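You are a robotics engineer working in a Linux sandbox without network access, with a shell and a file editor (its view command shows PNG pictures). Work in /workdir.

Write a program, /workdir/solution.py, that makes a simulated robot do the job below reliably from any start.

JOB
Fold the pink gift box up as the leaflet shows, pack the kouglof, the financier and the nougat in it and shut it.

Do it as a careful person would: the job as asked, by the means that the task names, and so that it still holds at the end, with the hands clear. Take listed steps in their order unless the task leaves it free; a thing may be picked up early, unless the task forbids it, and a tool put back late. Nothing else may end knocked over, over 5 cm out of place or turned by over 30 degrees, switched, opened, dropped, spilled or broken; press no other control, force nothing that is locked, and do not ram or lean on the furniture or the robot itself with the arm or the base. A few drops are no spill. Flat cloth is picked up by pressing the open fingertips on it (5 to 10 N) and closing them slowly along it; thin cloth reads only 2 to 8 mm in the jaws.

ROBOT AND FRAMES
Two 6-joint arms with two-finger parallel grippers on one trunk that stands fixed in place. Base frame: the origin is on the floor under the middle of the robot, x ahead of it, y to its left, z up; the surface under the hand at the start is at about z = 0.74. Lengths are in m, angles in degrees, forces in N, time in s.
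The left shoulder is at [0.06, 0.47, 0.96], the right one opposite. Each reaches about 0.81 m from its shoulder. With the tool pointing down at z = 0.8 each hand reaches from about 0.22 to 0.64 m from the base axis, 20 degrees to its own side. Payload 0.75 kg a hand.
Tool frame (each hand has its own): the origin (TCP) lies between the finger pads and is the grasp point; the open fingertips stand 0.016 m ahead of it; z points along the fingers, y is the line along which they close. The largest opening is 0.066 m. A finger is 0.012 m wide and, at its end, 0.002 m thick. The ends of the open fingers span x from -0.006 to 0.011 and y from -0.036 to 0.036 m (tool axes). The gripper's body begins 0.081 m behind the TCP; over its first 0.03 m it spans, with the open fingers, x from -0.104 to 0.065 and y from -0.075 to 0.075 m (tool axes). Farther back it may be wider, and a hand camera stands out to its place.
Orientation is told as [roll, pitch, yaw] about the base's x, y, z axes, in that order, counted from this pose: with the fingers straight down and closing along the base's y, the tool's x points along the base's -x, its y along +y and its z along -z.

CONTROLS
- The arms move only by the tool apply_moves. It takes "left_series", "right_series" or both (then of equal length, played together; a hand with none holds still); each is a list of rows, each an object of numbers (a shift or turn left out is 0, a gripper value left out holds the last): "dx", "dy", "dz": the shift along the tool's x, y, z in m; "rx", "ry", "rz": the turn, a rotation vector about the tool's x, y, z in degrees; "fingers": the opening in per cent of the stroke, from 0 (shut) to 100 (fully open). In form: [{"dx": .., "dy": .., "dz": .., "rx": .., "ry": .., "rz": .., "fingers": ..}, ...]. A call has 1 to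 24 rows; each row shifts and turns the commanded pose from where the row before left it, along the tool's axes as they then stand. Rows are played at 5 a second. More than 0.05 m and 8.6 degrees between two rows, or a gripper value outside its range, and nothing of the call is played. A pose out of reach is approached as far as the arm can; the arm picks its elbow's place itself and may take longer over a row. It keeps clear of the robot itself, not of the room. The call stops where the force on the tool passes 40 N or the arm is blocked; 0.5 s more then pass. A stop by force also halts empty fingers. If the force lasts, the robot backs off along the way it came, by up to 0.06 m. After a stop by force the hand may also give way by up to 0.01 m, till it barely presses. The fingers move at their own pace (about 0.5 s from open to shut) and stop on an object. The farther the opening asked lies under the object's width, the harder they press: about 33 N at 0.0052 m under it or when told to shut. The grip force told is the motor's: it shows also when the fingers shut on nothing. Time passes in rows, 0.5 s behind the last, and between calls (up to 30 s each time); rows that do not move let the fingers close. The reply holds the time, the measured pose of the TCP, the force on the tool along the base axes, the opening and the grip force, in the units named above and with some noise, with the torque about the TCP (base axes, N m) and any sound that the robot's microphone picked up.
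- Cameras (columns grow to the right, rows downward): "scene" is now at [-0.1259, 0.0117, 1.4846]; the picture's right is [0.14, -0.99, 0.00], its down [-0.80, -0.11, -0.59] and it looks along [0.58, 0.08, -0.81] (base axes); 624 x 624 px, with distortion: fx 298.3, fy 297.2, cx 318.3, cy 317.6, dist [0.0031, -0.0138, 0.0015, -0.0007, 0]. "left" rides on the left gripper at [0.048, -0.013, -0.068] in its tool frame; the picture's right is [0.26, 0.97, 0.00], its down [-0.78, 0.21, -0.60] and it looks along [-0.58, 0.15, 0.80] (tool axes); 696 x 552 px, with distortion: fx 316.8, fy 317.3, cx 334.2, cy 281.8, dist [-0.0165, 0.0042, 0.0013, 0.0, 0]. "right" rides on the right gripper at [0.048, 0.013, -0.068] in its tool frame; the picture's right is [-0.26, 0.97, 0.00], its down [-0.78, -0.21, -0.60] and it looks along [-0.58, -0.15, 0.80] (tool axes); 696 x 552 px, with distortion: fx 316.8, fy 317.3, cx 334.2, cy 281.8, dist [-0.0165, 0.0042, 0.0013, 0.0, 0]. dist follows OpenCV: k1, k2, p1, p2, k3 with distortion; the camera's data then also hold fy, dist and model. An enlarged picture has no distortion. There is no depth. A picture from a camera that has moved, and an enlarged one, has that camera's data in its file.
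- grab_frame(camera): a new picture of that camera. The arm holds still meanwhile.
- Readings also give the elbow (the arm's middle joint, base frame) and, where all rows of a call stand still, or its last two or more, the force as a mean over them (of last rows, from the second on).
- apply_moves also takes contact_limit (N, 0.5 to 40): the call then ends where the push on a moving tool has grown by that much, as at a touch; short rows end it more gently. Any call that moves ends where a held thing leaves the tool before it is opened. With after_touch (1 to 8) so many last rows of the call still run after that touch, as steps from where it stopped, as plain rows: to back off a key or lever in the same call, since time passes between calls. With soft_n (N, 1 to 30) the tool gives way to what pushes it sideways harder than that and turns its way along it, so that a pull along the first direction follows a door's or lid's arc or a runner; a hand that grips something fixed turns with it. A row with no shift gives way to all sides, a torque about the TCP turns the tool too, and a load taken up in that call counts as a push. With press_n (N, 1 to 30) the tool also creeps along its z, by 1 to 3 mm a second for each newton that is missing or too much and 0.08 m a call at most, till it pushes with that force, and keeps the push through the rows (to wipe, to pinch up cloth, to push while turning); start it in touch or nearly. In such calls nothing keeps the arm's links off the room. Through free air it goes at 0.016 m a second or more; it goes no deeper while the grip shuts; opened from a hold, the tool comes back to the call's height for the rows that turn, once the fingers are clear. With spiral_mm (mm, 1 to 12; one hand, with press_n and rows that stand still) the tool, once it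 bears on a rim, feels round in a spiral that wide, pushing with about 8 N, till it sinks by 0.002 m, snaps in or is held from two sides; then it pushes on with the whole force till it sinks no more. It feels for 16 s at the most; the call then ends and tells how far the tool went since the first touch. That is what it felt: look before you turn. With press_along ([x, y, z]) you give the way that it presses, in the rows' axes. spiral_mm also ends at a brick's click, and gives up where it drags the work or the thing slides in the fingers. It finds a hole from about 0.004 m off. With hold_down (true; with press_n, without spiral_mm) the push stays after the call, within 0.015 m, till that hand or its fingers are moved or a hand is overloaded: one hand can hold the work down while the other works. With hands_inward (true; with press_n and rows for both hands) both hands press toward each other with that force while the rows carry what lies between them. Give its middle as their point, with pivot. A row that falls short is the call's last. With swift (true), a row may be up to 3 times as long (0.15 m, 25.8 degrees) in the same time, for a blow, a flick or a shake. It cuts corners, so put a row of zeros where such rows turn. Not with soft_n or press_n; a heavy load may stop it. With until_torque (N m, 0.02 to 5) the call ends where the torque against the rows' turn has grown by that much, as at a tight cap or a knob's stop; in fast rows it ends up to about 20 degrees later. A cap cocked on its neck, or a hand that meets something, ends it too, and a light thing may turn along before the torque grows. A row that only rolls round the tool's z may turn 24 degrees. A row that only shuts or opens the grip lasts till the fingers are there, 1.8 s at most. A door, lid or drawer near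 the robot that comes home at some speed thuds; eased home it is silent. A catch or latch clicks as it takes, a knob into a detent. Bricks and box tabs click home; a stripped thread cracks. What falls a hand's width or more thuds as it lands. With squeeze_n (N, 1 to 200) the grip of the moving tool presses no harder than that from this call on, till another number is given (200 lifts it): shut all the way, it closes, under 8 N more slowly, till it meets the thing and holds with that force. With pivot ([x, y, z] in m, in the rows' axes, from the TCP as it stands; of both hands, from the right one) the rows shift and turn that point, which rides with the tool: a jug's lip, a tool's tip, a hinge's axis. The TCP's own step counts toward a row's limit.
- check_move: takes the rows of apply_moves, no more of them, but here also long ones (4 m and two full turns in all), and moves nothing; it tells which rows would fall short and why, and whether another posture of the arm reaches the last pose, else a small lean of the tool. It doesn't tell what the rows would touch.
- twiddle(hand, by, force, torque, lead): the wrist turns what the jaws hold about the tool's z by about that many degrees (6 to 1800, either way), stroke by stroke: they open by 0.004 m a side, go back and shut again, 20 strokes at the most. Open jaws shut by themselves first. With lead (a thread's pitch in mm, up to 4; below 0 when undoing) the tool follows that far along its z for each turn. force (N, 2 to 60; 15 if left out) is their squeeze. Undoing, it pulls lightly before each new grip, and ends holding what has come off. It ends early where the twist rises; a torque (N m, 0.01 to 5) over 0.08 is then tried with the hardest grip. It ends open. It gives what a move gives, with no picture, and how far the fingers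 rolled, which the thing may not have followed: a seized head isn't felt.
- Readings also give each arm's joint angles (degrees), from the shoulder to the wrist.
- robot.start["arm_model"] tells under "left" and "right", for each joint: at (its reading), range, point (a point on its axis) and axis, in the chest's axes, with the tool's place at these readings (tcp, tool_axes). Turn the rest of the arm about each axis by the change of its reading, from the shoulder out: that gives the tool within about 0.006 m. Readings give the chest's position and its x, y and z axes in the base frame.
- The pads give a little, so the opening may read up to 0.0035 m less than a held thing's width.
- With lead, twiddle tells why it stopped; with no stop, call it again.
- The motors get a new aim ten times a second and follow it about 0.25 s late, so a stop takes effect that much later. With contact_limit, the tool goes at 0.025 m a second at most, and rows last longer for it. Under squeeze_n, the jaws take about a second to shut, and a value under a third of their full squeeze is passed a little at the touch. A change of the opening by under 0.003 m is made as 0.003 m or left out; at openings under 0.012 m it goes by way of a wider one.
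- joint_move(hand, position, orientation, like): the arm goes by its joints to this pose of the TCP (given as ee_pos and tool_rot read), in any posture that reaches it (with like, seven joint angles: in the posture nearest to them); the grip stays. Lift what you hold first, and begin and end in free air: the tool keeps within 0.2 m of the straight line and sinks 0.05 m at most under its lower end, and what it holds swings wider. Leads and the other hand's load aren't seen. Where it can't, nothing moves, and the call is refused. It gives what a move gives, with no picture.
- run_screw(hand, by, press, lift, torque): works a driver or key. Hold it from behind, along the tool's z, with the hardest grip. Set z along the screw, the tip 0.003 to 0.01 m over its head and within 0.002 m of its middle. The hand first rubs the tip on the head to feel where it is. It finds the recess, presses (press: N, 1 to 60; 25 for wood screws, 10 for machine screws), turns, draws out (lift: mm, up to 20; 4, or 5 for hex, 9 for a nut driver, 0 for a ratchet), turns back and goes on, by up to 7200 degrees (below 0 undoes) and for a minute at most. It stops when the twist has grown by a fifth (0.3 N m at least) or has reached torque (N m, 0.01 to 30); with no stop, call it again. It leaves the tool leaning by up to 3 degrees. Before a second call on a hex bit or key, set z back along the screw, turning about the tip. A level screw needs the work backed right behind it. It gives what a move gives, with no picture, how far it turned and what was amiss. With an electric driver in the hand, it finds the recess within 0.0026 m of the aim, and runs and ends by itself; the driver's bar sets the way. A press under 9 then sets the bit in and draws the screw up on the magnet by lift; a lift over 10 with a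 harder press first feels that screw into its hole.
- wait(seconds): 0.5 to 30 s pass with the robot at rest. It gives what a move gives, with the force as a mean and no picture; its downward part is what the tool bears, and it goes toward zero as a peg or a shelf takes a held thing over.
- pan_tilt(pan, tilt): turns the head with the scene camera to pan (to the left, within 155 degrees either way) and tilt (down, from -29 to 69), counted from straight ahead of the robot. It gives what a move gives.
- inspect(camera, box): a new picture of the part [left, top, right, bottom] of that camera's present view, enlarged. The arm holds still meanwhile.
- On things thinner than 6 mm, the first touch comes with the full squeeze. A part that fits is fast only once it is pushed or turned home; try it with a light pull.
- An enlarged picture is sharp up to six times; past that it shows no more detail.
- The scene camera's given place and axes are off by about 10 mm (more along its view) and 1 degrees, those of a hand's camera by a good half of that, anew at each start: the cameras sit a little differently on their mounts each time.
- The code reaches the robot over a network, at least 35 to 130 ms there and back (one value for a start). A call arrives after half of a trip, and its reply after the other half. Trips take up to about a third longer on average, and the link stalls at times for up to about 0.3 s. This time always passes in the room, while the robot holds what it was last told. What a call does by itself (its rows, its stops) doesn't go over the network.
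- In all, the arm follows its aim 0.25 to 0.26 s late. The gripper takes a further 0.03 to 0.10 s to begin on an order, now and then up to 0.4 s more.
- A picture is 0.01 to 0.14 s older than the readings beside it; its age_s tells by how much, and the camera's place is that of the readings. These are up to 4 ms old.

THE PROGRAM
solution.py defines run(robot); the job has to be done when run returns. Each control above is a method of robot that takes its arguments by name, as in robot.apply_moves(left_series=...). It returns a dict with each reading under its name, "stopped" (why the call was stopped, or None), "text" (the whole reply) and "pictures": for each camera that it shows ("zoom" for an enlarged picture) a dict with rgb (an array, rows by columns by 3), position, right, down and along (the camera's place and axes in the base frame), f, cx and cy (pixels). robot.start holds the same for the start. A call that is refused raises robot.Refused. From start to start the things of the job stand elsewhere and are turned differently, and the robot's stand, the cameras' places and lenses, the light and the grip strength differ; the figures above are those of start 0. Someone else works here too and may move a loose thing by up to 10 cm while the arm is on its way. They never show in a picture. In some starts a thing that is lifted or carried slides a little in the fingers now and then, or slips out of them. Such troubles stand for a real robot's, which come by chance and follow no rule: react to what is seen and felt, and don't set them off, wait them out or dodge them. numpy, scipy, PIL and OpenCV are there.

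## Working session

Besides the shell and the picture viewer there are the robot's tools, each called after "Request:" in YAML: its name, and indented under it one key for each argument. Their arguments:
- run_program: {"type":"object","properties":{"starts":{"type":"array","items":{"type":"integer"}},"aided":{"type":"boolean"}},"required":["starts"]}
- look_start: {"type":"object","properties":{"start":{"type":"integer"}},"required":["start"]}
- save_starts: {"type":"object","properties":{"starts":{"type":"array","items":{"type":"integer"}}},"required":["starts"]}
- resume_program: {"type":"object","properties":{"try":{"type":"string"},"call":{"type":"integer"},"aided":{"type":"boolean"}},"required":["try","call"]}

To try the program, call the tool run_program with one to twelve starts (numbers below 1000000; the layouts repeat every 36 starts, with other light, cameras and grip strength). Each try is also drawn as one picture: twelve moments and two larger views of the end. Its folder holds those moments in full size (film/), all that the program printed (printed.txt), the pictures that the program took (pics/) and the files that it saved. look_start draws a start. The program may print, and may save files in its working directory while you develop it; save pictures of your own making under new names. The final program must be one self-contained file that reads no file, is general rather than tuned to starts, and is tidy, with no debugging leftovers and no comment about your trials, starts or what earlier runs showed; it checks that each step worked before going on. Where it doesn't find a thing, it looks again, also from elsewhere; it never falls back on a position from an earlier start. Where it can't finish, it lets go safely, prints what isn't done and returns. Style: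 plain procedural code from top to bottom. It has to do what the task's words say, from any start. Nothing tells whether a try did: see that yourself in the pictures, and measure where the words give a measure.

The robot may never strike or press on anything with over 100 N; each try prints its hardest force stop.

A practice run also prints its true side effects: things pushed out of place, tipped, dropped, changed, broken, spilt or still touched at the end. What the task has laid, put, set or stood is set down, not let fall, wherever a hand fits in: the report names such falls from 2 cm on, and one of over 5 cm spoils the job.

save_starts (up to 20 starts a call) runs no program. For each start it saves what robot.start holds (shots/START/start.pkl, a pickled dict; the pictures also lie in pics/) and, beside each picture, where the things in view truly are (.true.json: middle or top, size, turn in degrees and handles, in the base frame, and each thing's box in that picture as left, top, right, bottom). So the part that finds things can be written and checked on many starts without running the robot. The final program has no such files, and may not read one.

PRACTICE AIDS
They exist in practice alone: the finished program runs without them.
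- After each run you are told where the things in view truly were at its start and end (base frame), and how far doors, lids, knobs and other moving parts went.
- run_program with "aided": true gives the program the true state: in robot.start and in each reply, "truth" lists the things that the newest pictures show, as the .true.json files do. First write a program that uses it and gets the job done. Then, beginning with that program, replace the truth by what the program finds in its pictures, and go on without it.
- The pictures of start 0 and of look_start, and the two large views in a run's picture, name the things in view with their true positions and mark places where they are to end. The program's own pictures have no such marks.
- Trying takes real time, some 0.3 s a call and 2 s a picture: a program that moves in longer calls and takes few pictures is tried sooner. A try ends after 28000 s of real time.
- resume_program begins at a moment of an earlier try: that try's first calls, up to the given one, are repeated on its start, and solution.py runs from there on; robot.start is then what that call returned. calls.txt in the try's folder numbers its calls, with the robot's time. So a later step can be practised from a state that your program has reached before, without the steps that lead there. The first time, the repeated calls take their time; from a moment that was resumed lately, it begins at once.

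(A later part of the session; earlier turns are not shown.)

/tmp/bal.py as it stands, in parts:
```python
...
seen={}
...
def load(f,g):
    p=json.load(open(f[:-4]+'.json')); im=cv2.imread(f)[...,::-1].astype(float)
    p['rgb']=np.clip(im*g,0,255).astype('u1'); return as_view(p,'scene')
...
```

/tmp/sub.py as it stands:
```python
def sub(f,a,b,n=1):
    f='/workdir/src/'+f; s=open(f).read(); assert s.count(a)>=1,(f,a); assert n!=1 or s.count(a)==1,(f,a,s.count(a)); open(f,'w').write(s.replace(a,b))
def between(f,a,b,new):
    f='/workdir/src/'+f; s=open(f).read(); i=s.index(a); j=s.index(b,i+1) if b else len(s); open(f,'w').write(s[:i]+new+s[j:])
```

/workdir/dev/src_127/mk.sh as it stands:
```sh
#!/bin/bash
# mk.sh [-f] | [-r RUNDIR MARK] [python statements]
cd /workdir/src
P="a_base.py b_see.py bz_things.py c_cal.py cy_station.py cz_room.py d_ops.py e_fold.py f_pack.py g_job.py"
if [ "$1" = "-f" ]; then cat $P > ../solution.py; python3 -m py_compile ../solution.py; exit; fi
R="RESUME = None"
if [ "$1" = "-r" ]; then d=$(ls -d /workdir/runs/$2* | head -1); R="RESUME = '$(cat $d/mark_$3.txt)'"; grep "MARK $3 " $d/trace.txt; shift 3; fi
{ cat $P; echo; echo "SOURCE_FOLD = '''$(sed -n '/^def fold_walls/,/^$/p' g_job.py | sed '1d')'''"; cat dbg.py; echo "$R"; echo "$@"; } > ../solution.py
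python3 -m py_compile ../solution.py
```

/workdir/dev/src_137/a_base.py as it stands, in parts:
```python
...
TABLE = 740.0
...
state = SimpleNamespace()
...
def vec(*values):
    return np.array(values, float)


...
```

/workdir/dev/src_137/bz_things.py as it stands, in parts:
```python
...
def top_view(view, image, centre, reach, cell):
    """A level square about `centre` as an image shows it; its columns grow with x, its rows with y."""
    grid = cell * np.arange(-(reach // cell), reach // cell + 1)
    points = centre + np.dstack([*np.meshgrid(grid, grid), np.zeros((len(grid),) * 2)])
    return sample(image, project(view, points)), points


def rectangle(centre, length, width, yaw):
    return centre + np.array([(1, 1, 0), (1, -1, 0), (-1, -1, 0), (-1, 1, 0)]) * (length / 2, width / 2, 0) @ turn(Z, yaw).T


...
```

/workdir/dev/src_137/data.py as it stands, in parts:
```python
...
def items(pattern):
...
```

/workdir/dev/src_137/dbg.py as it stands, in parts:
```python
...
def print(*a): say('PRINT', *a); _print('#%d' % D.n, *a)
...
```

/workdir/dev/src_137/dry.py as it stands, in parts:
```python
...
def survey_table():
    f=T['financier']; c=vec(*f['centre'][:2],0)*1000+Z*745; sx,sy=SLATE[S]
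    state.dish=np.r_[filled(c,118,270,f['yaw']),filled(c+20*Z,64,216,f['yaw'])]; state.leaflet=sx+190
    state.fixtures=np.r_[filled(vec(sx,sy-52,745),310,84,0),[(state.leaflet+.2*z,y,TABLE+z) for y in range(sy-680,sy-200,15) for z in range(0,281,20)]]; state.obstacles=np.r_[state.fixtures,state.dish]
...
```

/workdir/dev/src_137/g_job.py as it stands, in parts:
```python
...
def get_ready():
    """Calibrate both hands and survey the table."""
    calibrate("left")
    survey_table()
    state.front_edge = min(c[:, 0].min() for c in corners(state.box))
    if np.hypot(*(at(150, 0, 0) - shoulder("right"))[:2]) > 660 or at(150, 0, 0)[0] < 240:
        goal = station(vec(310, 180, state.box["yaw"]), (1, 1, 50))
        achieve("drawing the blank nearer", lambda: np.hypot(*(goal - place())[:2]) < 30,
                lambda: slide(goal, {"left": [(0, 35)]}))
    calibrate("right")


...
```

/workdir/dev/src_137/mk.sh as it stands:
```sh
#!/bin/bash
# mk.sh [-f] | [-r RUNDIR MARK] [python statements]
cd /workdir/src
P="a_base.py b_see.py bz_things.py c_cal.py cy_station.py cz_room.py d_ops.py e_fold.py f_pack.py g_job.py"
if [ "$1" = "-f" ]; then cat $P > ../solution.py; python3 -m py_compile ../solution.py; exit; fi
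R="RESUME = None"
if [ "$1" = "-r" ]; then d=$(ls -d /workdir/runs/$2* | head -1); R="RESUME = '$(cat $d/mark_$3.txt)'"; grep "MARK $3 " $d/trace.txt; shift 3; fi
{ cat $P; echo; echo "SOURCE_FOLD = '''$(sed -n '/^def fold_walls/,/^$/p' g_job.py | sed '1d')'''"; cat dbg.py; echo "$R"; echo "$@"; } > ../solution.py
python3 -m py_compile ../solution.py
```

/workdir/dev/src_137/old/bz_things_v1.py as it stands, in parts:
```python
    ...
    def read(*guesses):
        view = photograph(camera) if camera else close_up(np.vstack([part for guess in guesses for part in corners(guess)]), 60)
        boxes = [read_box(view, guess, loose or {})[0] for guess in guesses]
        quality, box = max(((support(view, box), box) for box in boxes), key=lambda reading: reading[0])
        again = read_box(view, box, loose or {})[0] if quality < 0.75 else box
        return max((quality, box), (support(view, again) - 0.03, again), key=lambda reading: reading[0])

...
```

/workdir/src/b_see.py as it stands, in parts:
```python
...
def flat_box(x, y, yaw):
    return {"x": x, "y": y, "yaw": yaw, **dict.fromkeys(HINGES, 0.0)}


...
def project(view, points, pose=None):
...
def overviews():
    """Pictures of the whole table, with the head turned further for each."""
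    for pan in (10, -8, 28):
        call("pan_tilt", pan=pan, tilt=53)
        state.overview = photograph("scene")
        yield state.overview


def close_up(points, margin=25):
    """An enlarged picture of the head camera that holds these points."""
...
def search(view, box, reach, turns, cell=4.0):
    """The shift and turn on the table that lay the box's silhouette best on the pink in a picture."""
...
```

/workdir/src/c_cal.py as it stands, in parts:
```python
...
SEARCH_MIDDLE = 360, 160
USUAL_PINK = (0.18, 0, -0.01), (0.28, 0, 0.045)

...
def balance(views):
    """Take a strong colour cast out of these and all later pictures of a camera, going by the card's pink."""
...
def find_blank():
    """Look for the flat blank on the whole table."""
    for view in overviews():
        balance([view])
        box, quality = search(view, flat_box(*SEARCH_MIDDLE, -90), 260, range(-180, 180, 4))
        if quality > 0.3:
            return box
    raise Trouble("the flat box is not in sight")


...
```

```bash
cd /workdir/src; cat > /tmp/e2.py <<'E'
exec(open('/tmp/sub.py').read())
sub('c_cal.py','''        balance([view])
''','')
sub('c_cal.py','(0.18, 0, -0.01), (0.28, 0, 0.045)','(0.17, 0, -0.02), (0.28, 0, 0.045)')
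sub('g_job.py','''    """Calibrate both hands and survey the table."""
''','''    """Calibrate the cameras and both hands, and survey the table."""
    next(overviews())
    balance([close_up(rectangle(vec(*SEARCH_MIDDLE, TABLE), 220, 300, 0))])
''')
E
python3 /tmp/e2.py; ./mk.sh -f; cat dry.py; cat f_pack.py | sed -n 1,150p
```

```text
# kinematic dry run of ../solution.py over layouts.  usage: dry.py "starts"
import sys,os,json,glob
os.chdir('/tmp'); exec(open('/workdir/solution.py').read())
def layout(s):
    T={}
    if s>=100:
        x,y,w=SYN[s-100]; a=vec(cos(w+90),sin(w+90))*.08; SLATE[s]=(435,670) if s%2 else (485,620)
        return {'pink gift box':dict(centre=(.33+.03*(s%3),.28),yaw=-100+12*(s%4)),'financier':dict(centre=(x/1e3,y/1e3),yaw=w),'kouglof':dict(centre=vec(x,y)/1e3+a,yaw=w),'nougat':dict(centre=vec(x,y)/1e3-a,yaw=w)}
    for f in glob.glob('/workdir/shots/%d/pics/*.true.json'%s):
        for t in json.load(open(f))['things']: T[t['name']]=t
    return T
SLATE={0:(435,670),1:(485,470),2:(435,450),3:(485,620),4:(435,520),5:(535,520),6:(435,490),7:(385,520),8:(535,550),9:(435,620),10:(385,520),11:(485,620),12:(435,520),13:(535,670),14:(435,570),15:(435,620),16:(485,670),17:(385,520),18:(435,670),19:(435,670)}
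SYN=[(400,-140,0),(350,-70,90),(430,-110,45),(430,-110,135),(340,-150,20),(340,-130,140),(480,-70,70),(560,-120,100),(330,-300,30),(560,-260,150)]
def fplay(paths,**o):
    for h,rows in paths.items():
        for r in rows:
            if not reachable(h,r.pose): raise Trouble('%s unreachable %s in %s q %s'%(h,np.round(r.pose[0]),D.stack,np.round(inverse(h,r.pose))))
        a=state.arms[h]; a.aim,a.push,a.opening=r.pose,r.push,r.opening
        if D.stack and _inspect.stack(0)[2].function=='move':
            m=np.min([margins(h,k,np.zeros((1,3)),22,False) for k in rows[::2]],axis=0); bad=' '.join('%s %.0f'%(n,v) for n,v in zip(MN,m) if v<1 and n!='table')
            if bad: say('    move',h[0],_inspect.stack(0)[3].function,bad)
_play=fplay; nop=lambda *a,**k:None
actual=lambda h:state.arms[h].aim; force=lambda h:-state.arms[h].push; anchor=settle=insist=look=_rest=nop; D.dry=True
gap=lambda h:{'pack':50}.get(D.stack[-1] if D.stack else '',3)
def lean(h,n): move(h,key(state.arms[h].aim[0],state.arms[h].aim[1],None,Z*(2-n)))
def level(h,w,edge,reach,shove): arrive(h,w((edge+5,8),86,OPEN,1)); return 87,0
_tu=tip_up
def tip_up(*a):
    global gap
    g=gap; gap=lambda h:60
    try:_tu(*a)
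    finally: gap=g
_look=look
_ch=click_home
def click_home(h): _ch(h); state.clicks+=1
def look_at_lid(): clear_hands(); state.box.update(lid=88,flap=90)
def begin(r): state.arms={h:SimpleNamespace(offset=np.zeros(6),aim=park_key(h).pose,opening=OPEN,push=np.zeros(3),idle=0,held_at=0) for h in HANDS}; state.holds={}; state.carrying=False; state.reading={'right_finger_force':4}; state.clicks=0; state.station=state.wish=None; state.locked=set(); state.standing=set(); state.bad_places=[]; state.choices=[]; state.bad_choices=[]; state.robot=SimpleNamespace(Refused=KeyError)
def calibrate(h):
    if h=='left': b=T['pink gift box']; state.box=flat_box(b['centre'][0]*1000,b['centre'][1]*1000,b['yaw'])
    survey_poses(h,8)
def survey_table():
    f=T['financier']; c=vec(*f['centre'][:2],0)*1000+Z*745; sx,sy=SLATE[S]
    state.dish=np.r_[filled(c,118,270,f['yaw']),filled(c+20*Z,64,216,f['yaw'])]; state.leaflet=sx+190
    state.fixtures=np.r_[filled(vec(sx,sy-52,745),310,84,0),[(state.leaflet+.2*z,y,TABLE+z) for y in range(sy-680,sy-200,15) for z in range(0,281,20)]]; state.obstacles=np.r_[state.fixtures,state.dish]
def find_cake(n):
    return state.cakes.setdefault(n,SimpleNamespace(foot=vec(*T[n]['centre'][:2],0)*1000+Z*DISH_TOP,yaw=T[n]['yaw']))
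def hover_over(n):
    a,b=plan_cake(n); c=box_points(); note('right','take tilt %.0f'%np.degrees(np.arccos(-a.pose[1][2,2])),[a],c,12,5); note('right','give',[b],c,12,3); travel('right',backed(a,0,50)); return a,b
print=lambda *a:say('PRINT',*a)
for S in eval(sys.argv[1]):
    T=layout(S)
    if 'slate platter' in T: SLATE[S]=tuple(int(round(x*1000)) for x in T['slate platter']['centre'][:2])
    D.lines=[]; D.stack=[]; t0=time.time(); run(SimpleNamespace(Refused=KeyError)); out=[]; op=''
    for l in D.lines:
        l=' '.join(l.split()[1:]); w=l.split()[0]
        if w in('slide','carry'): out.append(w[0]+l[l.index('['):].replace('.','').replace(' ',',')); op=w
        elif w in('plan','move') or w=='PRINT' and 'END' not in l:
            x='%s:%s'%(op,l.replace('plan ','') if os.environ.get('V') or w!='plan' else l.split()[1]+('T' if 'travel' in l else '')+l.split('|')[1])
            if x not in out: out.append(x)
        elif w not in('pressed','grip','==','PRINT'): op=l.replace('left','l').replace('right','r').replace(' ','.')
    _print(S,*out,'(%.0fs)'%(time.time()-t0),sep=' ; ',flush=True)


# ---------------------------------------------------------------- carrying, packing and shutting

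PLACES = {"financier": (-53, 11), "kouglof": (-2, 13), "nougat": (51, 15)}
LIKENESS = {"financier": 0.8, "kouglof": 0.6, "nougat": 0.84}


def grip(hand, newtons):
    """Shut the fingers gently until they hold what is between them."""
    state.arms[hand].opening = 0
    move(hand, *[here(hand)] * 4, squeeze_n=newtons)


def carry(goal):
    """Pinch the front wall, or the lid's flap as long as that wall is down, and slide the box to a new place."""
    name = "front" if "front" in state.standing else "flap"
    clear_hands()
    look({"front": (65, 98)} if name == "front" else {"lid": (-45, 30), "flap": (-10, 36)})
    way = route(goal)

    def pinch(u, tilt, camera, steeper):
        if name == "front":
            return key(at(u, -51.5 - 32 * cos(state.box["front"]), 32), stance(180, tilt, camera), 0)
        angles = [state.box[hinge] for hinge in ("back", "lid", "flap")]
        w = crease_frame("back", u, camera, tilt * cos(180 - camera))
        return w(chain_point(*zip((57.8, 99.7, 24), angles)), sum(angles) + steeper, 0)

    def plan(*how):
        track = carried(pinch(*how), way[::2])
        return [backed(pinch(*how), 50), backed(track[-1], 50)] + track

    choices = (-40, 40), (0, 15), (180, 0), (0, 14) if name == "flap" else (0,)
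    keys = plan(*easiest("left", plan, *choices, ignore=[name], way=way[::2]))[2:]
    arrive("left", key(*keys[0].pose, 34), 50, 0)
    grip("left", 12)
    if gap("left") < 0.8:
        raise Trouble("the card is not between the fingers")
    move("left", *keys[1:], keys[-1], step=12, angle=4)
    state.box.update(zip(("x", "y", "yaw"), goal))
    move("left", *[key(*keys[-1].pose, 24)] * 2, backed(key(*keys[-1].pose, 24), 50), squeeze_n=200)
    clear_hands()
    look()


def inside_box(foot):
    """Whether a cake's foot is on the box's floor."""
    u, v, _ = (foot - at(0, 0, 0)) @ turn(Z, state.box["yaw"])
    return abs(u) < 95 and abs(v) < 48


def sighted(view, name, near, reach):
    """Whether a picture shows a cake within `reach` of a place or where it last was; if so, its place is noted."""
    cakes = [match_cake(view, name, match_cake(view, name, vec(*near[:2], DISH_TOP), reach).foot, 8)]
    if name in state.cakes:
        cakes.append(match_cake(view, name, state.cakes[name].foot, 14))
        cakes[-1].quality += 0.11
    cake = max(cakes, key=lambda cake: cake.quality)
    if cake.quality > LIKENESS[name]:
        state.cakes[name] = cake
    return cake.quality > LIKENESS[name]


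def overlook(point):
    """A picture by the right hand's camera of a place on the table."""
    def plan(azimuth, tilt, spin):
        axes = tool_axes(direction(azimuth, tilt), direction(spin, 90))
        return [key(point - 120 * axes @ unit((-0.3, 0, 0.95)), axes, OPEN)]

    travel("right", plan(*easiest("right", plan, range(0, 360, 45), (15, 30), range(0, 360, 90)))[0])
    view = photograph("right")
    clear_hands()
    return view


def find_cake(name):
    """Look for a cake where it last was, on the dish and in the box, by the head and then by the hand, and at last all around."""
    def from_head(near):
        return close_up(rectangle(vec(*near[:2], DISH_TOP), 250, 250, 0), 40)

    likely = [state.dish.mean(0), at(0, 0, 0)]
    last = [state.cakes[name].foot] if name in state.cakes else []
    around = [vec(x, y, TABLE) for x in (340, 540) for y in (-300, -100, 100, 300)]
    for picture, places in ((from_head, last + likely), (overlook, likely), (from_head, around)):
        if any(sighted(picture(near), name, near, 125) for near in places):
            return state.cakes[name]
    raise Trouble("the %s is not in sight" % name)


def cake_points(name):
    cake, (length, width, height) = state.cakes[name], CAKES[name]
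    points = np.concatenate([filled(cake.foot + Z * z, length, width, cake.yaw, 6) for z in (height / 2, height)])
    return points[np.hypot(*(points - cake.foot).T[:2]) < (24 if name == "kouglof" else 40)]


def cake_key(foot, azimuth, tilt, flip, opening):
    """The waypoint at which the fingers are around a cake that stands on `foot`."""
    shaft = direction(azimuth, tilt)
    return key(foot + Z * (4 + TIP_HALF_WIDTH * sin(tilt)) - 7 * shaft * (1, 1, 0),
               tool_axes(shaft, flip * direction(azimuth + 90, 90)), opening)


def free_place(name):
    """A cake's own place in the box, or another if that one is taken."""
    feet = [cake.foot for other, cake in state.cakes.items() if other != name]
    return max((at(*PLACES[owner], CARD + 1) for owner in (name, *PLACES)),
               key=lambda spot: min(42, *(np.linalg.norm(spot - foot) for foot in feet)))


def plan_cake(name):
    """The waypoints at the cake and at its place in the box that leave the hand most room."""
    cake, width, cloud, spot = state.cakes[name], CAKES[name][1], box_points(), free_place(name)
    others = np.concatenate([cake_points(other) for other in state.cakes if other != name] + [np.zeros((0, 3))])

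    def best(point, azimuths, tilt, flip, openings):
        keys = [cake_key(point, azimuth, tilt, flip, min(OPEN, width + more)) for azimuth in azimuths for more in openings]
        costs = [strain("right", [k, backed(k, 0, 35), backed(k, 0, 70)], cloud, 12)
                 + 8 * max(0, 5 - distance_to_hand(k, others)) ** 2 - k.opening for k in keys]
        return min(costs), keys[int(np.argmin(costs))]

    grips = cake.yaw + np.arange(0, 360, {"financier": 180, "kouglof": 30, "nougat": 90}[name])
    options = [(a + b + tilt / 2, taken, given) for tilt in range(6, 39, 4) for flip in (1, -1)
               for a, taken in [best(cake.foot, grips, tilt, flip, (20, 14, 9))]
               for b, given in [best(spot, state.box["yaw"] + vec(-90, -80, -100, -70), tilt, flip, (7,))]]
    return min(options, key=lambda option: option[0])[1:]


def hover_over(name):
    """Bring the right hand over a cake, going by its own camera; return the waypoints for taking and for giving."""
    for height in (50, 50, 75, 35):
        taken, _ = plan_cake(name)
        travel("right", backed(key(*taken.pose, OPEN), 0, height))
        settle("right")
        view, planned = photograph("right"), state.cakes[name]
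        for other, known in state.cakes.items():
            sighted(view, other, known.foot, 110)
        if state.cakes[name] is not planned and np.linalg.norm(state.cakes[name].foot - planned.foot) < 15:
            return plan_cake(name)
    raise Trouble("the %s is not under the hand" % name)


def set_down(goal):
    """Lower the cake in the right hand to a waypoint and let go of it."""
    shut = key(*goal.pose, 0)
    travel("right", backed(shut, 0, 76))
    settle("right")
    move("right", backed(shut, 0, 8), step=12)
    settle("right")
    move("right", shut, step=4)
    state.carrying, state.arms["right"].opening = None, goal.opening
```

```bash
cd /workdir/src; cat > /tmp/bal2.py <<'E'
exec(open('/tmp/bal.py').read().split('for n in eval')[0])
out=[]
for n,d in sorted(seen.items()):
    state.mounts={'scene':np.zeros(6)}; state.gains={'scene':np.ones(3,'f4')}
    v=load(d+'/pics/003_scene.png',1); box,q=search(v, flat_box(*SEARCH_MIDDLE, -90), 260, range(-180, 180, 8))
    px=project(v,rectangle(vec(*SEARCH_MIDDLE, TABLE), 220, 300, 0)); lo,hi=px.min(0),px.max(0); half=(hi-lo).max()/2+25/3; c=(lo+hi)/2
    img,pts=top_view(v,v.colours[...,0],vec(*SEARCH_MIDDLE, TABLE),200,4); inside=(np.abs(project(v,pts)-c)<half).all(-1)
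    out.append('%d:(%d,%d,%d) q%.2f %.2f/%.2f'%(n,box['x'],box['y'],box['yaw'],q,(img[inside]>.5).mean(),inside.mean()))
print('; '.join(out))
E
python3 /tmp/bal2.py
```

```text
0:(360,208,-118) q0.78 0.84/0.92; 1:(344,160,-78) q0.85 0.69/0.92; 2:(320,84,-86) q0.83 0.66/0.92; 3:(312,192,-102) q0.79 0.71/0.92; 4:(344,196,-54) q0.86 0.64/0.93; 5:(408,136,-78) q0.89 0.61/0.91; 6:(360,144,-70) q0.94 0.68/0.92; 7:(244,152,-110) q0.66 0.60/0.91; 8:(376,168,-94) q0.88 0.65/0.92; 9:(252,184,-94) q0.69 0.57/0.91; 11:(320,248,-102) q0.82 0.65/0.92; 12:(304,32,-78) q0.79 0.53/0.92; 13:(444,256,-54) q0.89 0.43/0.92; 14:(364,168,-94) q0.81 0.74/0.92; 15:(324,224,-62) q0.82 0.60/0.92; 16:(384,312,-94) q0.84 0.41/0.92; 17:(264,164,-118) q0.71 0.62/0.91; 18:(364,280,-110) q0.85 0.57/0.91; 19:(296,260,-102) q0.80 0.64/0.91; 20:(316,148,-94) q0.89 0.73/0.91; 21:(320,200,-118) q0.51 0.80/0.92; 22:(260,176,-94) q0.75 0.63/0.91; 23:(324,48,-102) q0.91 0.51/0.91; 24:(264,240,-102) q0.75 0.58/0.93; 25:(324,132,-62) q0.83 0.68/0.92; 26:(264,-16,-94) q0.72 0.40/0.92; 27:(328,192,-86) q0.87 0.70/0.91; 28:(340,64,-78) q0.86 0.61/0.92; 29:(284,100,-86) q0.80 0.64/0.91; 30:(364,236,-62) q0.87 0.55/0.93; 31:(432,128,-54) q0.90 0.70/0.92; 32:(324,176,-118) q0.84 0.70/0.91; 33:(268,64,-70) q0.80 0.60/0.91; 34:(336,284,-94) q0.86 0.54/0.93; 35:(324,116,-86) q0.89 0.68/0.92; 36:(360,216,-118) q0.85 0.67/0.92; 37:(324,152,-78) q0.81 0.77/0.92; 38:(324,108,-86) q0.83 0.68/0.92; 39:(292,188,-102) q0.76 0.68/0.91; 40:(324,188,-54) q0.80 0.64/0.93; 41:(396,172,-78) q0.87 0.60/0.91; 42:(372,160,-70) q0.92 0.67/0.92; 43:(240,120,-110) q0.65 0.53/0.92; 44:(396,156,-94) q0.85 0.61/0.93; 45:(236,184,-94) q0.72 0.63/0.92; 47:(304,224,-94) q0.80 0.69/0.92; 48:(296,68,-78) q0.77 0.57/0.92; 49:(484,220,-54) q0.90 0.51/0.92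; 50:(344,156,-94) q0.87 0.72/0.92; 51:(332,260,-62) q0.79 0.53/0.93; 52:(388,312,-94) q0.90 0.44/0.91; 53:(244,148,-118) q0.70 0.60/0.91; 54:(344,284,-110) q0.80 0.67/0.93; 55:(312,272,-102) q0.77 0.71/0.92; 56:(308,156,-94) q0.87 0.77/0.92; 57:(316,224,-118) q0.28 0.10/0.92; 58:(300,176,-94) q0.75 0.63/0.92; 59:(336,40,-102) q0.88 0.46/0.91; 60:(276,228,-102) q0.73 0.60/0.91; 61:(320,164,-62) q0.82 0.80/0.92; 62:(240,4,-94) q0.69 0.38/0.92; 63:(344,192,-86) q0.85 0.73/0.93; 65:(280,72,-86) q0.79 0.59/0.91
```

```bash
cd /workdir/src; python3 - <<'E'
exec(open('/tmp/sub.py').read())
sub('dry.py',"def survey_table():","overviews=lambda:iter([0]); close_up=balance=nop\ndef survey_table():")
E
./mk.sh "D.trace=set(); LAST=99"; timeout 400 python3 dry.py "[0]"; ./mk.sh -f; awk 'length>130' ../solution.py | wc -l; wc -l ../solution.py
```

```text
0 ; s[310,205,-62] ; s[310,205,-62] ; c[,380,200,-107] ; c[355,210,-93] ; c[330,120,-81] ; crease_top.r:r things 4 ; c[330,110,-97] ; c[305,70,-52] ; pack.financier:r box 3 ; c[335,110,-85] ; (25s)
0
2372 ../solution.py
```

View /workdir/runs/137_start62/film.png

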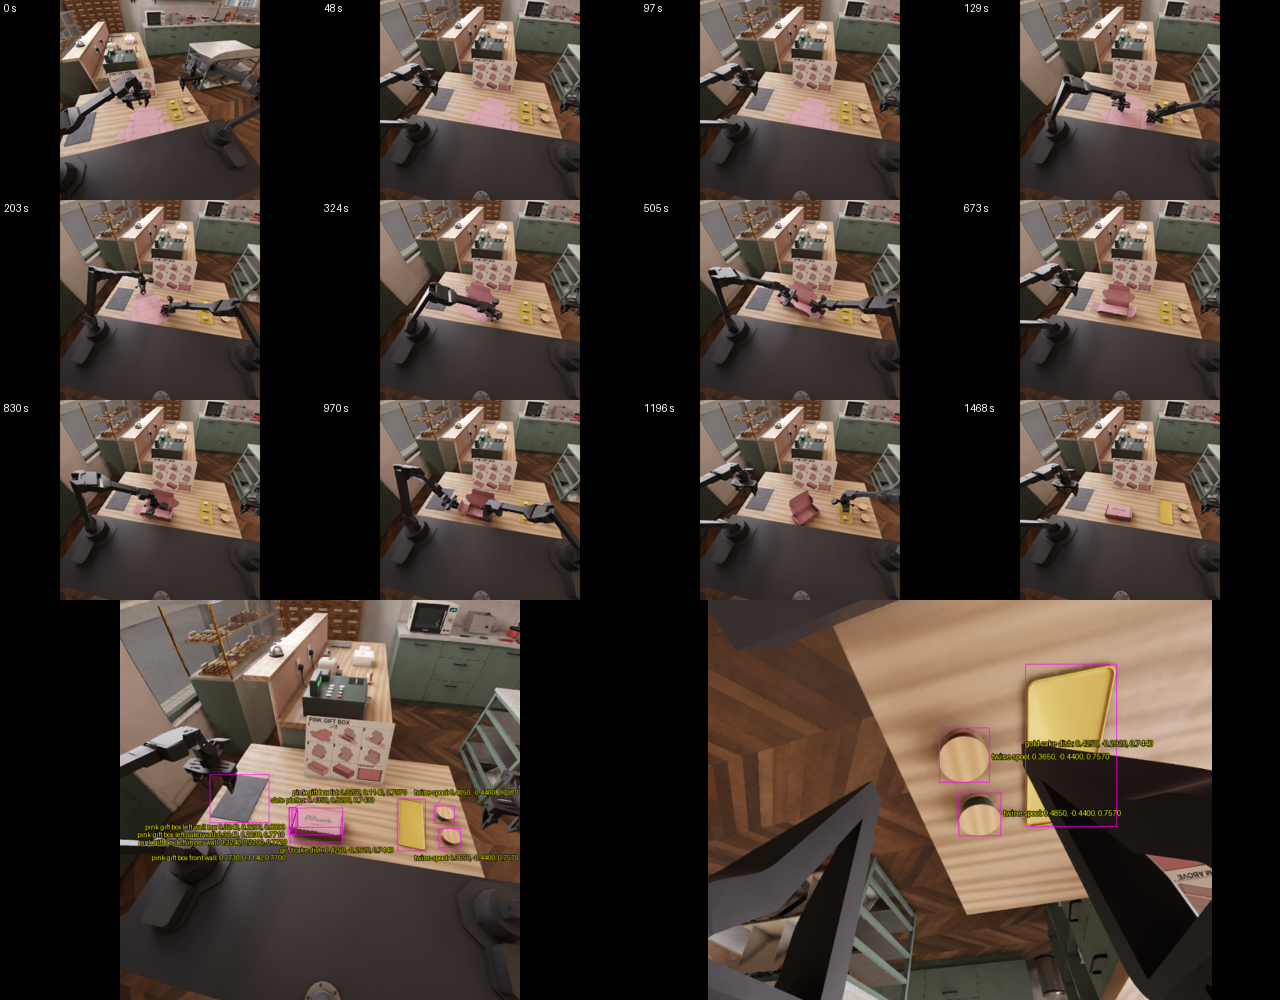

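Request:
run_program:
  starts: [31,33,64,66,67,68,69,70,71,72]

```text
start 31: the program ran to its end; ended at 1564 s after 868 calls; force stops 0; side effects: none; picture: runs/138_start31/film.png
truly, at the start (base frame, m): pink gift box middle [0.417, 0.135, 0.741], turned -52.0 degrees; kouglof middle [0.491, -0.19, 0.755], turned 114.0 degrees; pink gift box inside top [0.42, 0.137, 0.743], turned -52.0 degrees; financier middle [0.418, -0.222, 0.753], turned 114.0 degrees; nougat middle [0.345, -0.255, 0.754], turned 114.0 degrees; pink gift box front wall middle [0.353, 0.085, 0.741], turned to 0.0 degrees (shut 90.0, open 0.0); gold cake dish middle [0.418, -0.222, 0.744], turned 114.0 degrees; pink gift box left front ear middle [0.276, 0.187, 0.741], turned to -0.0 degrees (shut 90.0, open 0.0); pink gift box right front ear middle [0.432, -0.014, 0.741], turned to -0.0 degrees (shut 90.0, open 0.0); pink gift box left outer wall middle [0.332, 0.243, 0.741], turned to -0.0 degrees (shut 90.0, open 0.0); pink gift box back wall middle [0.48, 0.184, 0.741], turned to -0.0 degrees (shut 90.0, open 0.0); pink gift box right outer wall middle [0.501, 0.026, 0.741], turned to -0.0 degrees (shut 90.0, open 0.0); pink gift box left wall top middle [0.313, 0.269, 0.741], turned to -0.0 degrees (shut 90.0, open 0.0); twine spool middle [0.415, -0.44, 0.757], turned 180.0 degrees; pink gift box left back ear middle [0.401, 0.284, 0.741], turned to 0.0 degrees (shut 90.0, open 0.0); pink gift box right wall top middle [0.521, 0.001, 0.741], turned to -0.0 degrees (shut 90.0, open 0.0)
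truly, at the end (base frame, m): pink gift box middle [0.32, 0.114, 0.741], turned -86.0 degrees; twine spool middle [0.415, -0.44, 0.757], turned 180.0 degrees; pink gift box left wall top middle [0.312, 0.219, 0.8], turned to 88.7 degrees (shut 90.0, open 0.0); pink gift box left outer wall middle [0.312, 0.222, 0.771], turned to 89.5 degrees (shut 90.0, open 0.0); pink gift box left front ear middle [0.283, 0.216, 0.769], turned to 89.4 degrees (shut 90.0, open 0.0); pink gift box left inner wall middle [0.312, 0.215, 0.771], turned to 90.6 degrees (shut 90.0, open 0.0); pink gift box left lid wing middle [0.314, 0.208, 0.776], turned to 96.9 degrees (shut 90.0, open 0.0); slate platter middle [0.485, 0.52, 0.743], turned -90.0 degrees; twine spool middle [0.535, -0.44, 0.757], turned 180.0 degrees; gold cake dish middle [0.418, -0.222, 0.744], turned 114.0 degrees; pink gift box lid middle [0.32, 0.114, 0.797], turned to 91.3 degrees (shut 90.0, open 0.0); pink gift box front wall middle [0.268, 0.11, 0.77], turned to 89.1 degrees (shut 90.0, open 0.0); pink gift box tuck flap middle [0.271, 0.11, 0.769], turned to 88.2 degrees (shut 90.0, open 0.0); pink gift box back wall middle [0.37, 0.117, 0.771], turned to 91.3 degrees (shut 90.0, open 0.0)
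truly, parts that move: pink gift box front wall turns from 90 (shut) to 0 (open) degrees: 0 at the start, 0 to 148.4 on the way, 89.1 at the end; pink gift box left front ear turns from 90 (shut) to 0 (open) degrees: -0 at the start, -27.8 to 160.6 on the way, 89.4 at the end; pink gift box right front ear turns from 90 (shut) to 0 (open) degrees: -0 at the start, -27.8 to 148.3 on the way, 89.4 at the end; pink gift box left outer wall turns from 90 (shut) to 0 (open) degrees: -0 at the start, -0.1 to 90.5 on the way, 89.5 at the end; pink gift box back wall turns from 90 (shut) to 0 (open) degrees: -0 at the start, -0 to 147.6 on the way, 91.3 at the end; pink gift box right outer wall turns from 90 (shut) to 0 (open) degrees: -0 at the start, -0.1 to 90.5 on the way, 89.5 at the end; pink gift box left wall top turns from 90 (shut) to 0 (open) degrees: -0 at the start, -0.5 to 98.1 on the way, 88.7 at the end; pink gift box left back ear turns from 90 (shut) to 0 (open) degrees: 0 at the start, -30.8 to 149.3 on the way, 89.5 at the end
The box is folded, packed and shut.

start 33: the program ran to its end; ended at 1543 s after 822 calls; force stops 0; side effects: none; picture: runs/138_start33/film.png
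truly, at the start (base frame, m): pink gift box middle [0.29, 0.046, 0.741], turned -68.0 degrees; kouglof middle [0.497, -0.259, 0.755], turned 127.0 degrees; pink gift box inside top [0.293, 0.048, 0.743], turned -68.0 degrees; financier middle [0.433, -0.307, 0.753], turned 127.0 degrees; nougat middle [0.37, -0.356, 0.754], turned 127.0 degrees; pink gift box back wall middle [0.364, 0.077, 0.741], turned to -0.0 degrees (shut 90.0, open 0.0); pink gift box right back ear middle [0.41, -0.042, 0.741], turned to 0.0 degrees (shut 90.0, open 0.0); pink gift box right outer wall middle [0.341, -0.081, 0.741], turned to -0.0 degrees (shut 90.0, open 0.0); twine spool middle [0.365, -0.49, 0.757], turned -180.0 degrees; pink gift box lid middle [0.438, 0.106, 0.741], turned to -0.0 degrees (shut 90.0, open 0.0); pink gift box right lid wing middle [0.482, -0.004, 0.741], turned to 0.0 degrees (shut 90.0, open 0.0); pink gift box front wall middle [0.215, 0.017, 0.741], turned to 0.0 degrees (shut 90.0, open 0.0); pink gift box right wall top middle [0.353, -0.111, 0.741], turned to -0.0 degrees (shut 90.0, open 0.0); gold cake dish middle [0.433, -0.307, 0.744], turned 127.0 degrees; pink gift box right front ear middle [0.264, -0.101, 0.741], turned to -0.0 degrees (shut 90.0, open 0.0); pink gift box right inner wall middle [0.365, -0.14, 0.741], turned to -0.0 degrees (shut 90.0, open 0.0)
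truly, at the end (base frame, m): pink gift box middle [0.334, 0.116, 0.741], turned -89.0 degrees; twine spool middle [0.365, -0.49, 0.757], turned -180.0 degrees; pink gift box left wall top middle [0.332, 0.221, 0.799], turned to 91.0 degrees (shut 90.0, open 0.0); slate platter middle [0.435, 0.47, 0.743], turned -90.0 degrees; pink gift box left front ear middle [0.303, 0.221, 0.769], turned to 89.4 degrees (shut 90.0, open 0.0); pink gift box left outer wall middle [0.332, 0.225, 0.771], turned to 89.5 degrees (shut 90.0, open 0.0); pink gift box left inner wall middle [0.332, 0.218, 0.771], turned to 88.3 degrees (shut 90.0, open 0.0); pink gift box left lid wing middle [0.334, 0.21, 0.776], turned to 98.1 degrees (shut 90.0, open 0.0); gold cake dish middle [0.433, -0.308, 0.744], turned 127.0 degrees; twine spool middle [0.485, -0.49, 0.757], turned -180.0 degrees; pink gift box lid middle [0.335, 0.116, 0.797], turned to 91.4 degrees (shut 90.0, open 0.0); pink gift box front wall middle [0.282, 0.115, 0.77], turned to 89.1 degrees (shut 90.0, open 0.0); pink gift box tuck flap middle [0.285, 0.115, 0.769], turned to 88.2 degrees (shut 90.0, open 0.0); pink gift box back wall middle [0.385, 0.117, 0.771], turned to 91.3 degrees (shut 90.0, open 0.0)
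truly, parts that move: pink gift box back wall turns from 90 (shut) to 0 (open) degrees: -0 at the start, -0 to 154.1 on the way, 91.3 at the end; pink gift box right back ear turns from 90 (shut) to 0 (open) degrees: 0 at the start, -55.5 to 148 on the way, 89.5 at the end; pink gift box right outer wall turns from 90 (shut) to 0 (open) degrees: -0 at the start, -0.1 to 90.5 on the way, 89.5 at the end; pink gift box lid turns from 90 (shut) to 0 (open) degrees: -0 at the start, -47.9 to 91.4 on the way, 91.4 at the end; pink gift box right lid wing turns from 90 (shut) to 0 (open) degrees: 0 at the start, -5.1 to 166 on the way, 98.7 at the end; pink gift box front wall turns from 90 (shut) to 0 (open) degrees: 0 at the start, 0 to 145.6 on the way, 89.1 at the end; pink gift box right wall top turns from 90 (shut) to 0 (open) degrees: -0 at the start, -0.5 to 98.7 on the way, 87.3 at the end; pink gift box right front ear turns from 90 (shut) to 0 (open) degrees: -0 at the start, -21.3 to 158.8 on the way, 89.4 at the end
While packing the cakes: the kouglof has slipped out of the fingers.
The box is folded, packed and shut.

start 64: the program ran to its end; ended at 1504 s after 859 calls; force stops 0; side effects: none; picture: runs/138_start64/film.png
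truly, at the start (base frame, m): pink gift box middle [0.344, 0.075, 0.741], turned -75.0 degrees; kouglof middle [0.491, -0.244, 0.755], turned -110.0 degrees; pink gift box inside top [0.348, 0.076, 0.743], turned -75.0 degrees; financier middle [0.566, -0.271, 0.753], turned -110.0 degrees; nougat middle [0.641, -0.298, 0.754], turned -110.0 degrees; twine spool middle [0.485, -0.44, 0.757], turned 180.0 degrees; twine spool middle [0.365, -0.44, 0.757], turned 180.0 degrees; pink gift box front wall middle [0.266, 0.055, 0.741], turned to 0.0 degrees (shut 90.0, open 0.0); pink gift box right front ear middle [0.299, -0.068, 0.741], turned to -0.0 degrees (shut 90.0, open 0.0); pink gift box right outer wall middle [0.378, -0.058, 0.741], turned to -0.0 degrees (shut 90.0, open 0.0); pink gift box right wall top middle [0.386, -0.09, 0.741], turned to -0.0 degrees (shut 90.0, open 0.0); pink gift box back wall middle [0.422, 0.095, 0.741], turned to -0.0 degrees (shut 90.0, open 0.0); pink gift box left front ear middle [0.235, 0.178, 0.741], turned to -0.0 degrees (shut 90.0, open 0.0); gold cake dish middle [0.566, -0.271, 0.744], turned -110.0 degrees; pink gift box right back ear middle [0.452, -0.029, 0.741], turned to 0.0 degrees (shut 90.0, open 0.0); pink gift box right inner wall middle [0.394, -0.12, 0.741], turned to 0.0 degrees (shut 90.0, open 0.0)
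truly, at the end (base frame, m): pink gift box middle [0.316, 0.09, 0.741], turned -90.0 degrees; twine spool middle [0.365, -0.44, 0.757], turned 180.0 degrees; pink gift box left wall top middle [0.316, 0.195, 0.8], turned to 88.5 degrees (shut 90.0, open 0.0); slate platter middle [0.435, 0.52, 0.743], turned -90.0 degrees; pink gift box left outer wall middle [0.316, 0.198, 0.771], turned to 89.5 degrees (shut 90.0, open 0.0); pink gift box left front ear middle [0.286, 0.195, 0.769], turned to 89.4 degrees (shut 90.0, open 0.0); pink gift box left inner wall middle [0.316, 0.191, 0.772], turned to 90.8 degrees (shut 90.0, open 0.0); twine spool middle [0.485, -0.44, 0.757], turned 180.0 degrees; pink gift box left lid wing middle [0.317, 0.184, 0.776], turned to 98.2 degrees (shut 90.0, open 0.0); pink gift box lid middle [0.316, 0.09, 0.797], turned to 91.3 degrees (shut 90.0, open 0.0); pink gift box front wall middle [0.264, 0.09, 0.77], turned to 89.1 degrees (shut 90.0, open 0.0); pink gift box tuck flap middle [0.267, 0.09, 0.769], turned to 88.2 degrees (shut 90.0, open 0.0); pink gift box back wall middle [0.367, 0.09, 0.771], turned to 91.3 degrees (shut 90.0, open 0.0); gold cake dish middle [0.566, -0.271, 0.744], turned -110.0 degrees
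truly, parts that move: pink gift box front wall turns from 90 (shut) to 0 (open) degrees: 0 at the start, 0 to 153.7 on the way, 89.1 at the end; pink gift box right front ear turns from 90 (shut) to 0 (open) degrees: -0 at the start, -49.1 to 151.7 on the way, 89.4 at the end; pink gift box right outer wall turns from 90 (shut) to 0 (open) degrees: -0 at the start, -0.1 to 90.8 on the way, 89.6 at the end; pink gift box right wall top turns from 90 (shut) to 0 (open) degrees: -0 at the start, -0.3 to 98.3 on the way, 94.7 at the end; pink gift box back wall turns from 90 (shut) to 0 (open) degrees: -0 at the start, -0 to 149.6 on the way, 91.3 at the end; pink gift box left front ear turns from 90 (shut) to 0 (open) degrees: -0 at the start, -49.1 to 144 on the way, 89.4 at the end; pink gift box right back ear turns from 90 (shut) to 0 (open) degrees: 0 at the start, -39.2 to 151 on the way, 89.5 at the end; pink gift box right inner wall turns from 90 (shut) to 0 (open) degrees: 0 at the start, 0 to 108.6 on the way, 84.6 at the end
The box is folded, packed and shut.

start 66: the program ran to its end; ended at 1487 s after 843 calls; force stops 0; side effects: none; picture: runs/138_start66/film.png
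truly, at the start (base frame, m): pink gift box middle [0.382, 0.249, 0.741], turned -61.0 degrees; kouglof middle [0.601, -0.07, 0.755], turned 107.0 degrees; pink gift box inside top [0.386, 0.251, 0.743], turned -61.0 degrees; financier middle [0.525, -0.093, 0.753], turned 107.0 degrees; nougat middle [0.448, -0.116, 0.754], turned 107.0 degrees; pink gift box back wall middle [0.453, 0.288, 0.741], turned to -0.0 degrees (shut 90.0, open 0.0); pink gift box lid middle [0.521, 0.327, 0.741], turned to -0.0 degrees (shut 90.0, open 0.0); pink gift box left back ear middle [0.389, 0.398, 0.741], turned to 0.0 degrees (shut 90.0, open 0.0); gold cake dish middle [0.525, -0.093, 0.744], turned 107.0 degrees; pink gift box right front ear middle [0.375, 0.099, 0.741], turned to -0.0 degrees (shut 90.0, open 0.0); pink gift box left lid wing middle [0.464, 0.43, 0.741], turned to 0.0 degrees (shut 90.0, open 0.0); pink gift box left outer wall middle [0.315, 0.369, 0.741], turned to -0.0 degrees (shut 90.0, open 0.0); pink gift box right inner wall middle [0.481, 0.073, 0.741], turned to 0.0 degrees (shut 90.0, open 0.0); pink gift box tuck flap middle [0.587, 0.364, 0.741], turned to -0.0 degrees (shut 90.0, open 0.0); pink gift box left wall top middle [0.299, 0.397, 0.741], turned to -0.0 degrees (shut 90.0, open 0.0); pink gift box right wall top middle [0.465, 0.101, 0.741], turned to -0.0 degrees (shut 90.0, open 0.0)
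truly, at the end (base frame, m): pink gift box middle [0.324, 0.114, 0.741], turned -85.0 degrees; pink gift box left wall top middle [0.315, 0.219, 0.8], turned to 88.9 degrees (shut 90.0, open 0.0); twine spool middle [0.415, -0.34, 0.757], turned 180.0 degrees; pink gift box left outer wall middle [0.315, 0.222, 0.771], turned to 89.5 degrees (shut 90.0, open 0.0); pink gift box left front ear middle [0.286, 0.216, 0.769], turned to 89.4 degrees (shut 90.0, open 0.0); pink gift box left inner wall middle [0.316, 0.215, 0.771], turned to 90.4 degrees (shut 90.0, open 0.0); pink gift box left lid wing middle [0.317, 0.208, 0.776], turned to 95.3 degrees (shut 90.0, open 0.0); twine spool middle [0.535, -0.34, 0.757], turned 180.0 degrees; pink gift box lid middle [0.325, 0.114, 0.797], turned to 91.3 degrees (shut 90.0, open 0.0); slate platter middle [0.485, 0.62, 0.743], turned -90.0 degrees; pink gift box front wall middle [0.273, 0.109, 0.77], turned to 89.1 degrees (shut 90.0, open 0.0); pink gift box tuck flap middle [0.276, 0.11, 0.769], turned to 88.2 degrees (shut 90.0, open 0.0); pink gift box back wall middle [0.375, 0.118, 0.771], turned to 91.3 degrees (shut 90.0, open 0.0)
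truly, parts that move: pink gift box back wall turns from 90 (shut) to 0 (open) degrees: -0 at the start, -0 to 148.1 on the way, 91.3 at the end; pink gift box lid turns from 90 (shut) to 0 (open) degrees: -0 at the start, -39.2 to 91.4 on the way, 91.3 at the end; pink gift box left back ear turns from 90 (shut) to 0 (open) degrees: 0 at the start, -32.9 to 150.6 on the way, 89.5 at the end; pink gift box right front ear turns from 90 (shut) to 0 (open) degrees: -0 at the start, -33.5 to 152.7 on the way, 89.4 at the end; pink gift box left lid wing turns from 90 (shut) to 0 (open) degrees: 0 at the start, 0 to 164.6 on the way, 95.3 at the end; pink gift box left outer wall turns from 90 (shut) to 0 (open) degrees: -0 at the start, -0.1 to 90.6 on the way, 89.5 at the end; pink gift box right inner wall turns from 90 (shut) to 0 (open) degrees: 0 at the start, 0 to 108.8 on the way, 92.7 at the end; pink gift box tuck flap turns from 90 (shut) to 0 (open) degrees: -0 at the start, -3 to 130.5 on the way, 88.2 at the end
The box is folded, packed and shut.

start 67: the program ran to its end; ended at 1470 s after 861 calls; force stops 0; side effects: none; picture: runs/138_start67/film.png
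truly, at the start (base frame, m): pink gift box middle [0.417, 0.135, 0.741], turned -52.0 degrees; kouglof middle [0.491, -0.19, 0.755], turned 114.0 degrees; pink gift box inside top [0.42, 0.137, 0.743], turned -52.0 degrees; financier middle [0.418, -0.222, 0.753], turned 114.0 degrees; nougat middle [0.345, -0.255, 0.754], turned 114.0 degrees; pink gift box front wall middle [0.353, 0.085, 0.741], turned to 0.0 degrees (shut 90.0, open 0.0); pink gift box left front ear middle [0.276, 0.187, 0.741], turned to -0.0 degrees (shut 90.0, open 0.0); pink gift box left outer wall middle [0.332, 0.243, 0.741], turned to -0.0 degrees (shut 90.0, open 0.0); pink gift box left wall top middle [0.313, 0.269, 0.741], turned to -0.0 degrees (shut 90.0, open 0.0); pink gift box left inner wall middle [0.293, 0.294, 0.741], turned to -0.0 degrees (shut 90.0, open 0.0); gold cake dish middle [0.418, -0.222, 0.744], turned 114.0 degrees; pink gift box back wall middle [0.48, 0.184, 0.741], turned to -0.0 degrees (shut 90.0, open 0.0); pink gift box left back ear middle [0.401, 0.284, 0.741], turned to 0.0 degrees (shut 90.0, open 0.0); pink gift box right front ear middle [0.432, -0.014, 0.741], turned to -0.0 degrees (shut 90.0, open 0.0); pink gift box right outer wall middle [0.501, 0.026, 0.741], turned to -0.0 degrees (shut 90.0, open 0.0); pink gift box lid middle [0.543, 0.232, 0.741], turned to -0.0 degrees (shut 90.0, open 0.0)
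truly, at the end (base frame, m): pink gift box middle [0.33, 0.116, 0.741], turned -91.0 degrees; twine spool middle [0.415, -0.44, 0.757], turned 180.0 degrees; pink gift box left wall top middle [0.332, 0.222, 0.8], turned to 88.2 degrees (shut 90.0, open 0.0); pink gift box left front ear middle [0.303, 0.222, 0.769], turned to 89.4 degrees (shut 90.0, open 0.0); pink gift box left outer wall middle [0.332, 0.225, 0.771], turned to 89.5 degrees (shut 90.0, open 0.0); pink gift box left inner wall middle [0.332, 0.218, 0.772], turned to 91.1 degrees (shut 90.0, open 0.0); pink gift box left lid wing middle [0.333, 0.211, 0.776], turned to 96.7 degrees (shut 90.0, open 0.0); slate platter middle [0.485, 0.52, 0.743], turned -90.0 degrees; twine spool middle [0.535, -0.44, 0.757], turned 180.0 degrees; gold cake dish middle [0.418, -0.222, 0.744], turned 114.0 degrees; pink gift box lid middle [0.33, 0.116, 0.797], turned to 91.3 degrees (shut 90.0, open 0.0); pink gift box front wall middle [0.278, 0.118, 0.77], turned to 89.1 degrees (shut 90.0, open 0.0); pink gift box tuck flap middle [0.281, 0.118, 0.769], turned to 88.2 degrees (shut 90.0, open 0.0); pink gift box back wall middle [0.38, 0.115, 0.771], turned to 91.3 degrees (shut 90.0, open 0.0)
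truly, parts that move: pink gift box front wall turns from 90 (shut) to 0 (open) degrees: 0 at the start, 0 to 148.3 on the way, 89.1 at the end; pink gift box left front ear turns from 90 (shut) to 0 (open) degrees: -0 at the start, -27.8 to 159.4 on the way, 89.4 at the end; pink gift box left outer wall turns from 90 (shut) to 0 (open) degrees: -0 at the start, -0.1 to 90.5 on the way, 89.5 at the end; pink gift box left wall top turns from 90 (shut) to 0 (open) degrees: -0 at the start, -0.5 to 97.9 on the way, 88.2 at the end; pink gift box left inner wall turns from 90 (shut) to 0 (open) degrees: -0 at the start, -0 to 109 on the way, 91.1 at the end; pink gift box back wall turns from 90 (shut) to 0 (open) degrees: -0 at the start, -0 to 147.5 on the way, 91.3 at the end; pink gift box left back ear turns from 90 (shut) to 0 (open) degrees: 0 at the start, -30.3 to 144 on the way, 89.5 at the end; pink gift box right front ear turns from 90 (shut) to 0 (open) degrees: -0 at the start, -27.8 to 151.7 on the way, 89.4 at the end
The box is folded, packed and shut.

start 68: the program ran to its end; ended at 1473 s after 826 calls; force stops 0; side effects: none; picture: runs/138_start68/film.png
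truly, at the start (base frame, m): pink gift box middle [0.326, 0.169, 0.741], turned -119.0 degrees; kouglof middle [0.409, -0.199, 0.755], turned -95.0 degrees; pink gift box inside top [0.33, 0.167, 0.743], turned -119.0 degrees; financier middle [0.489, -0.206, 0.753], turned -95.0 degrees; nougat middle [0.569, -0.212, 0.754], turned -95.0 degrees; pink gift box back wall middle [0.397, 0.13, 0.741], turned to -0.0 degrees (shut 90.0, open 0.0); pink gift box right back ear middle [0.334, 0.019, 0.741], turned to 0.0 degrees (shut 90.0, open 0.0); pink gift box right outer wall middle [0.26, 0.049, 0.741], turned to -0.0 degrees (shut 90.0, open 0.0); pink gift box right wall top middle [0.244, 0.02, 0.741], turned to -0.0 degrees (shut 90.0, open 0.0); pink gift box lid middle [0.466, 0.092, 0.741], turned to -0.0 degrees (shut 90.0, open 0.0); pink gift box front wall middle [0.256, 0.208, 0.741], turned to 0.0 degrees (shut 90.0, open 0.0); pink gift box right lid wing middle [0.409, -0.012, 0.741], turned to 0.0 degrees (shut 90.0, open 0.0); pink gift box right inner wall middle [0.229, -0.007, 0.741], turned to 0.0 degrees (shut 90.0, open 0.0); gold cake dish middle [0.489, -0.206, 0.744], turned -95.0 degrees; pink gift box left back ear middle [0.457, 0.242, 0.741], turned to 0.0 degrees (shut 90.0, open 0.0); twine spool middle [0.365, -0.39, 0.757], turned -180.0 degrees
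truly, at the end (base frame, m): pink gift box middle [0.33, 0.112, 0.741], turned -89.0 degrees; twine spool middle [0.365, -0.39, 0.757], turned -180.0 degrees; pink gift box left wall top middle [0.328, 0.217, 0.799], turned to 94.7 degrees (shut 90.0, open 0.0); pink gift box left front ear middle [0.299, 0.217, 0.769], turned to 89.4 degrees (shut 90.0, open 0.0); pink gift box left outer wall middle [0.328, 0.22, 0.771], turned to 89.6 degrees (shut 90.0, open 0.0); pink gift box left inner wall middle [0.329, 0.213, 0.771], turned to 84.6 degrees (shut 90.0, open 0.0); pink gift box left lid wing middle [0.33, 0.206, 0.776], turned to 96.9 degrees (shut 90.0, open 0.0); twine spool middle [0.485, -0.39, 0.757], turned -180.0 degrees; slate platter middle [0.435, 0.57, 0.743], turned -90.0 degrees; pink gift box lid middle [0.33, 0.112, 0.797], turned to 91.3 degrees (shut 90.0, open 0.0); pink gift box front wall middle [0.278, 0.111, 0.77], turned to 89.1 degrees (shut 90.0, open 0.0); pink gift box tuck flap middle [0.281, 0.111, 0.769], turned to 88.2 degrees (shut 90.0, open 0.0); gold cake dish middle [0.489, -0.206, 0.744], turned -95.0 degrees; pink gift box back wall middle [0.381, 0.113, 0.771], turned to 91.3 degrees (shut 90.0, open 0.0)
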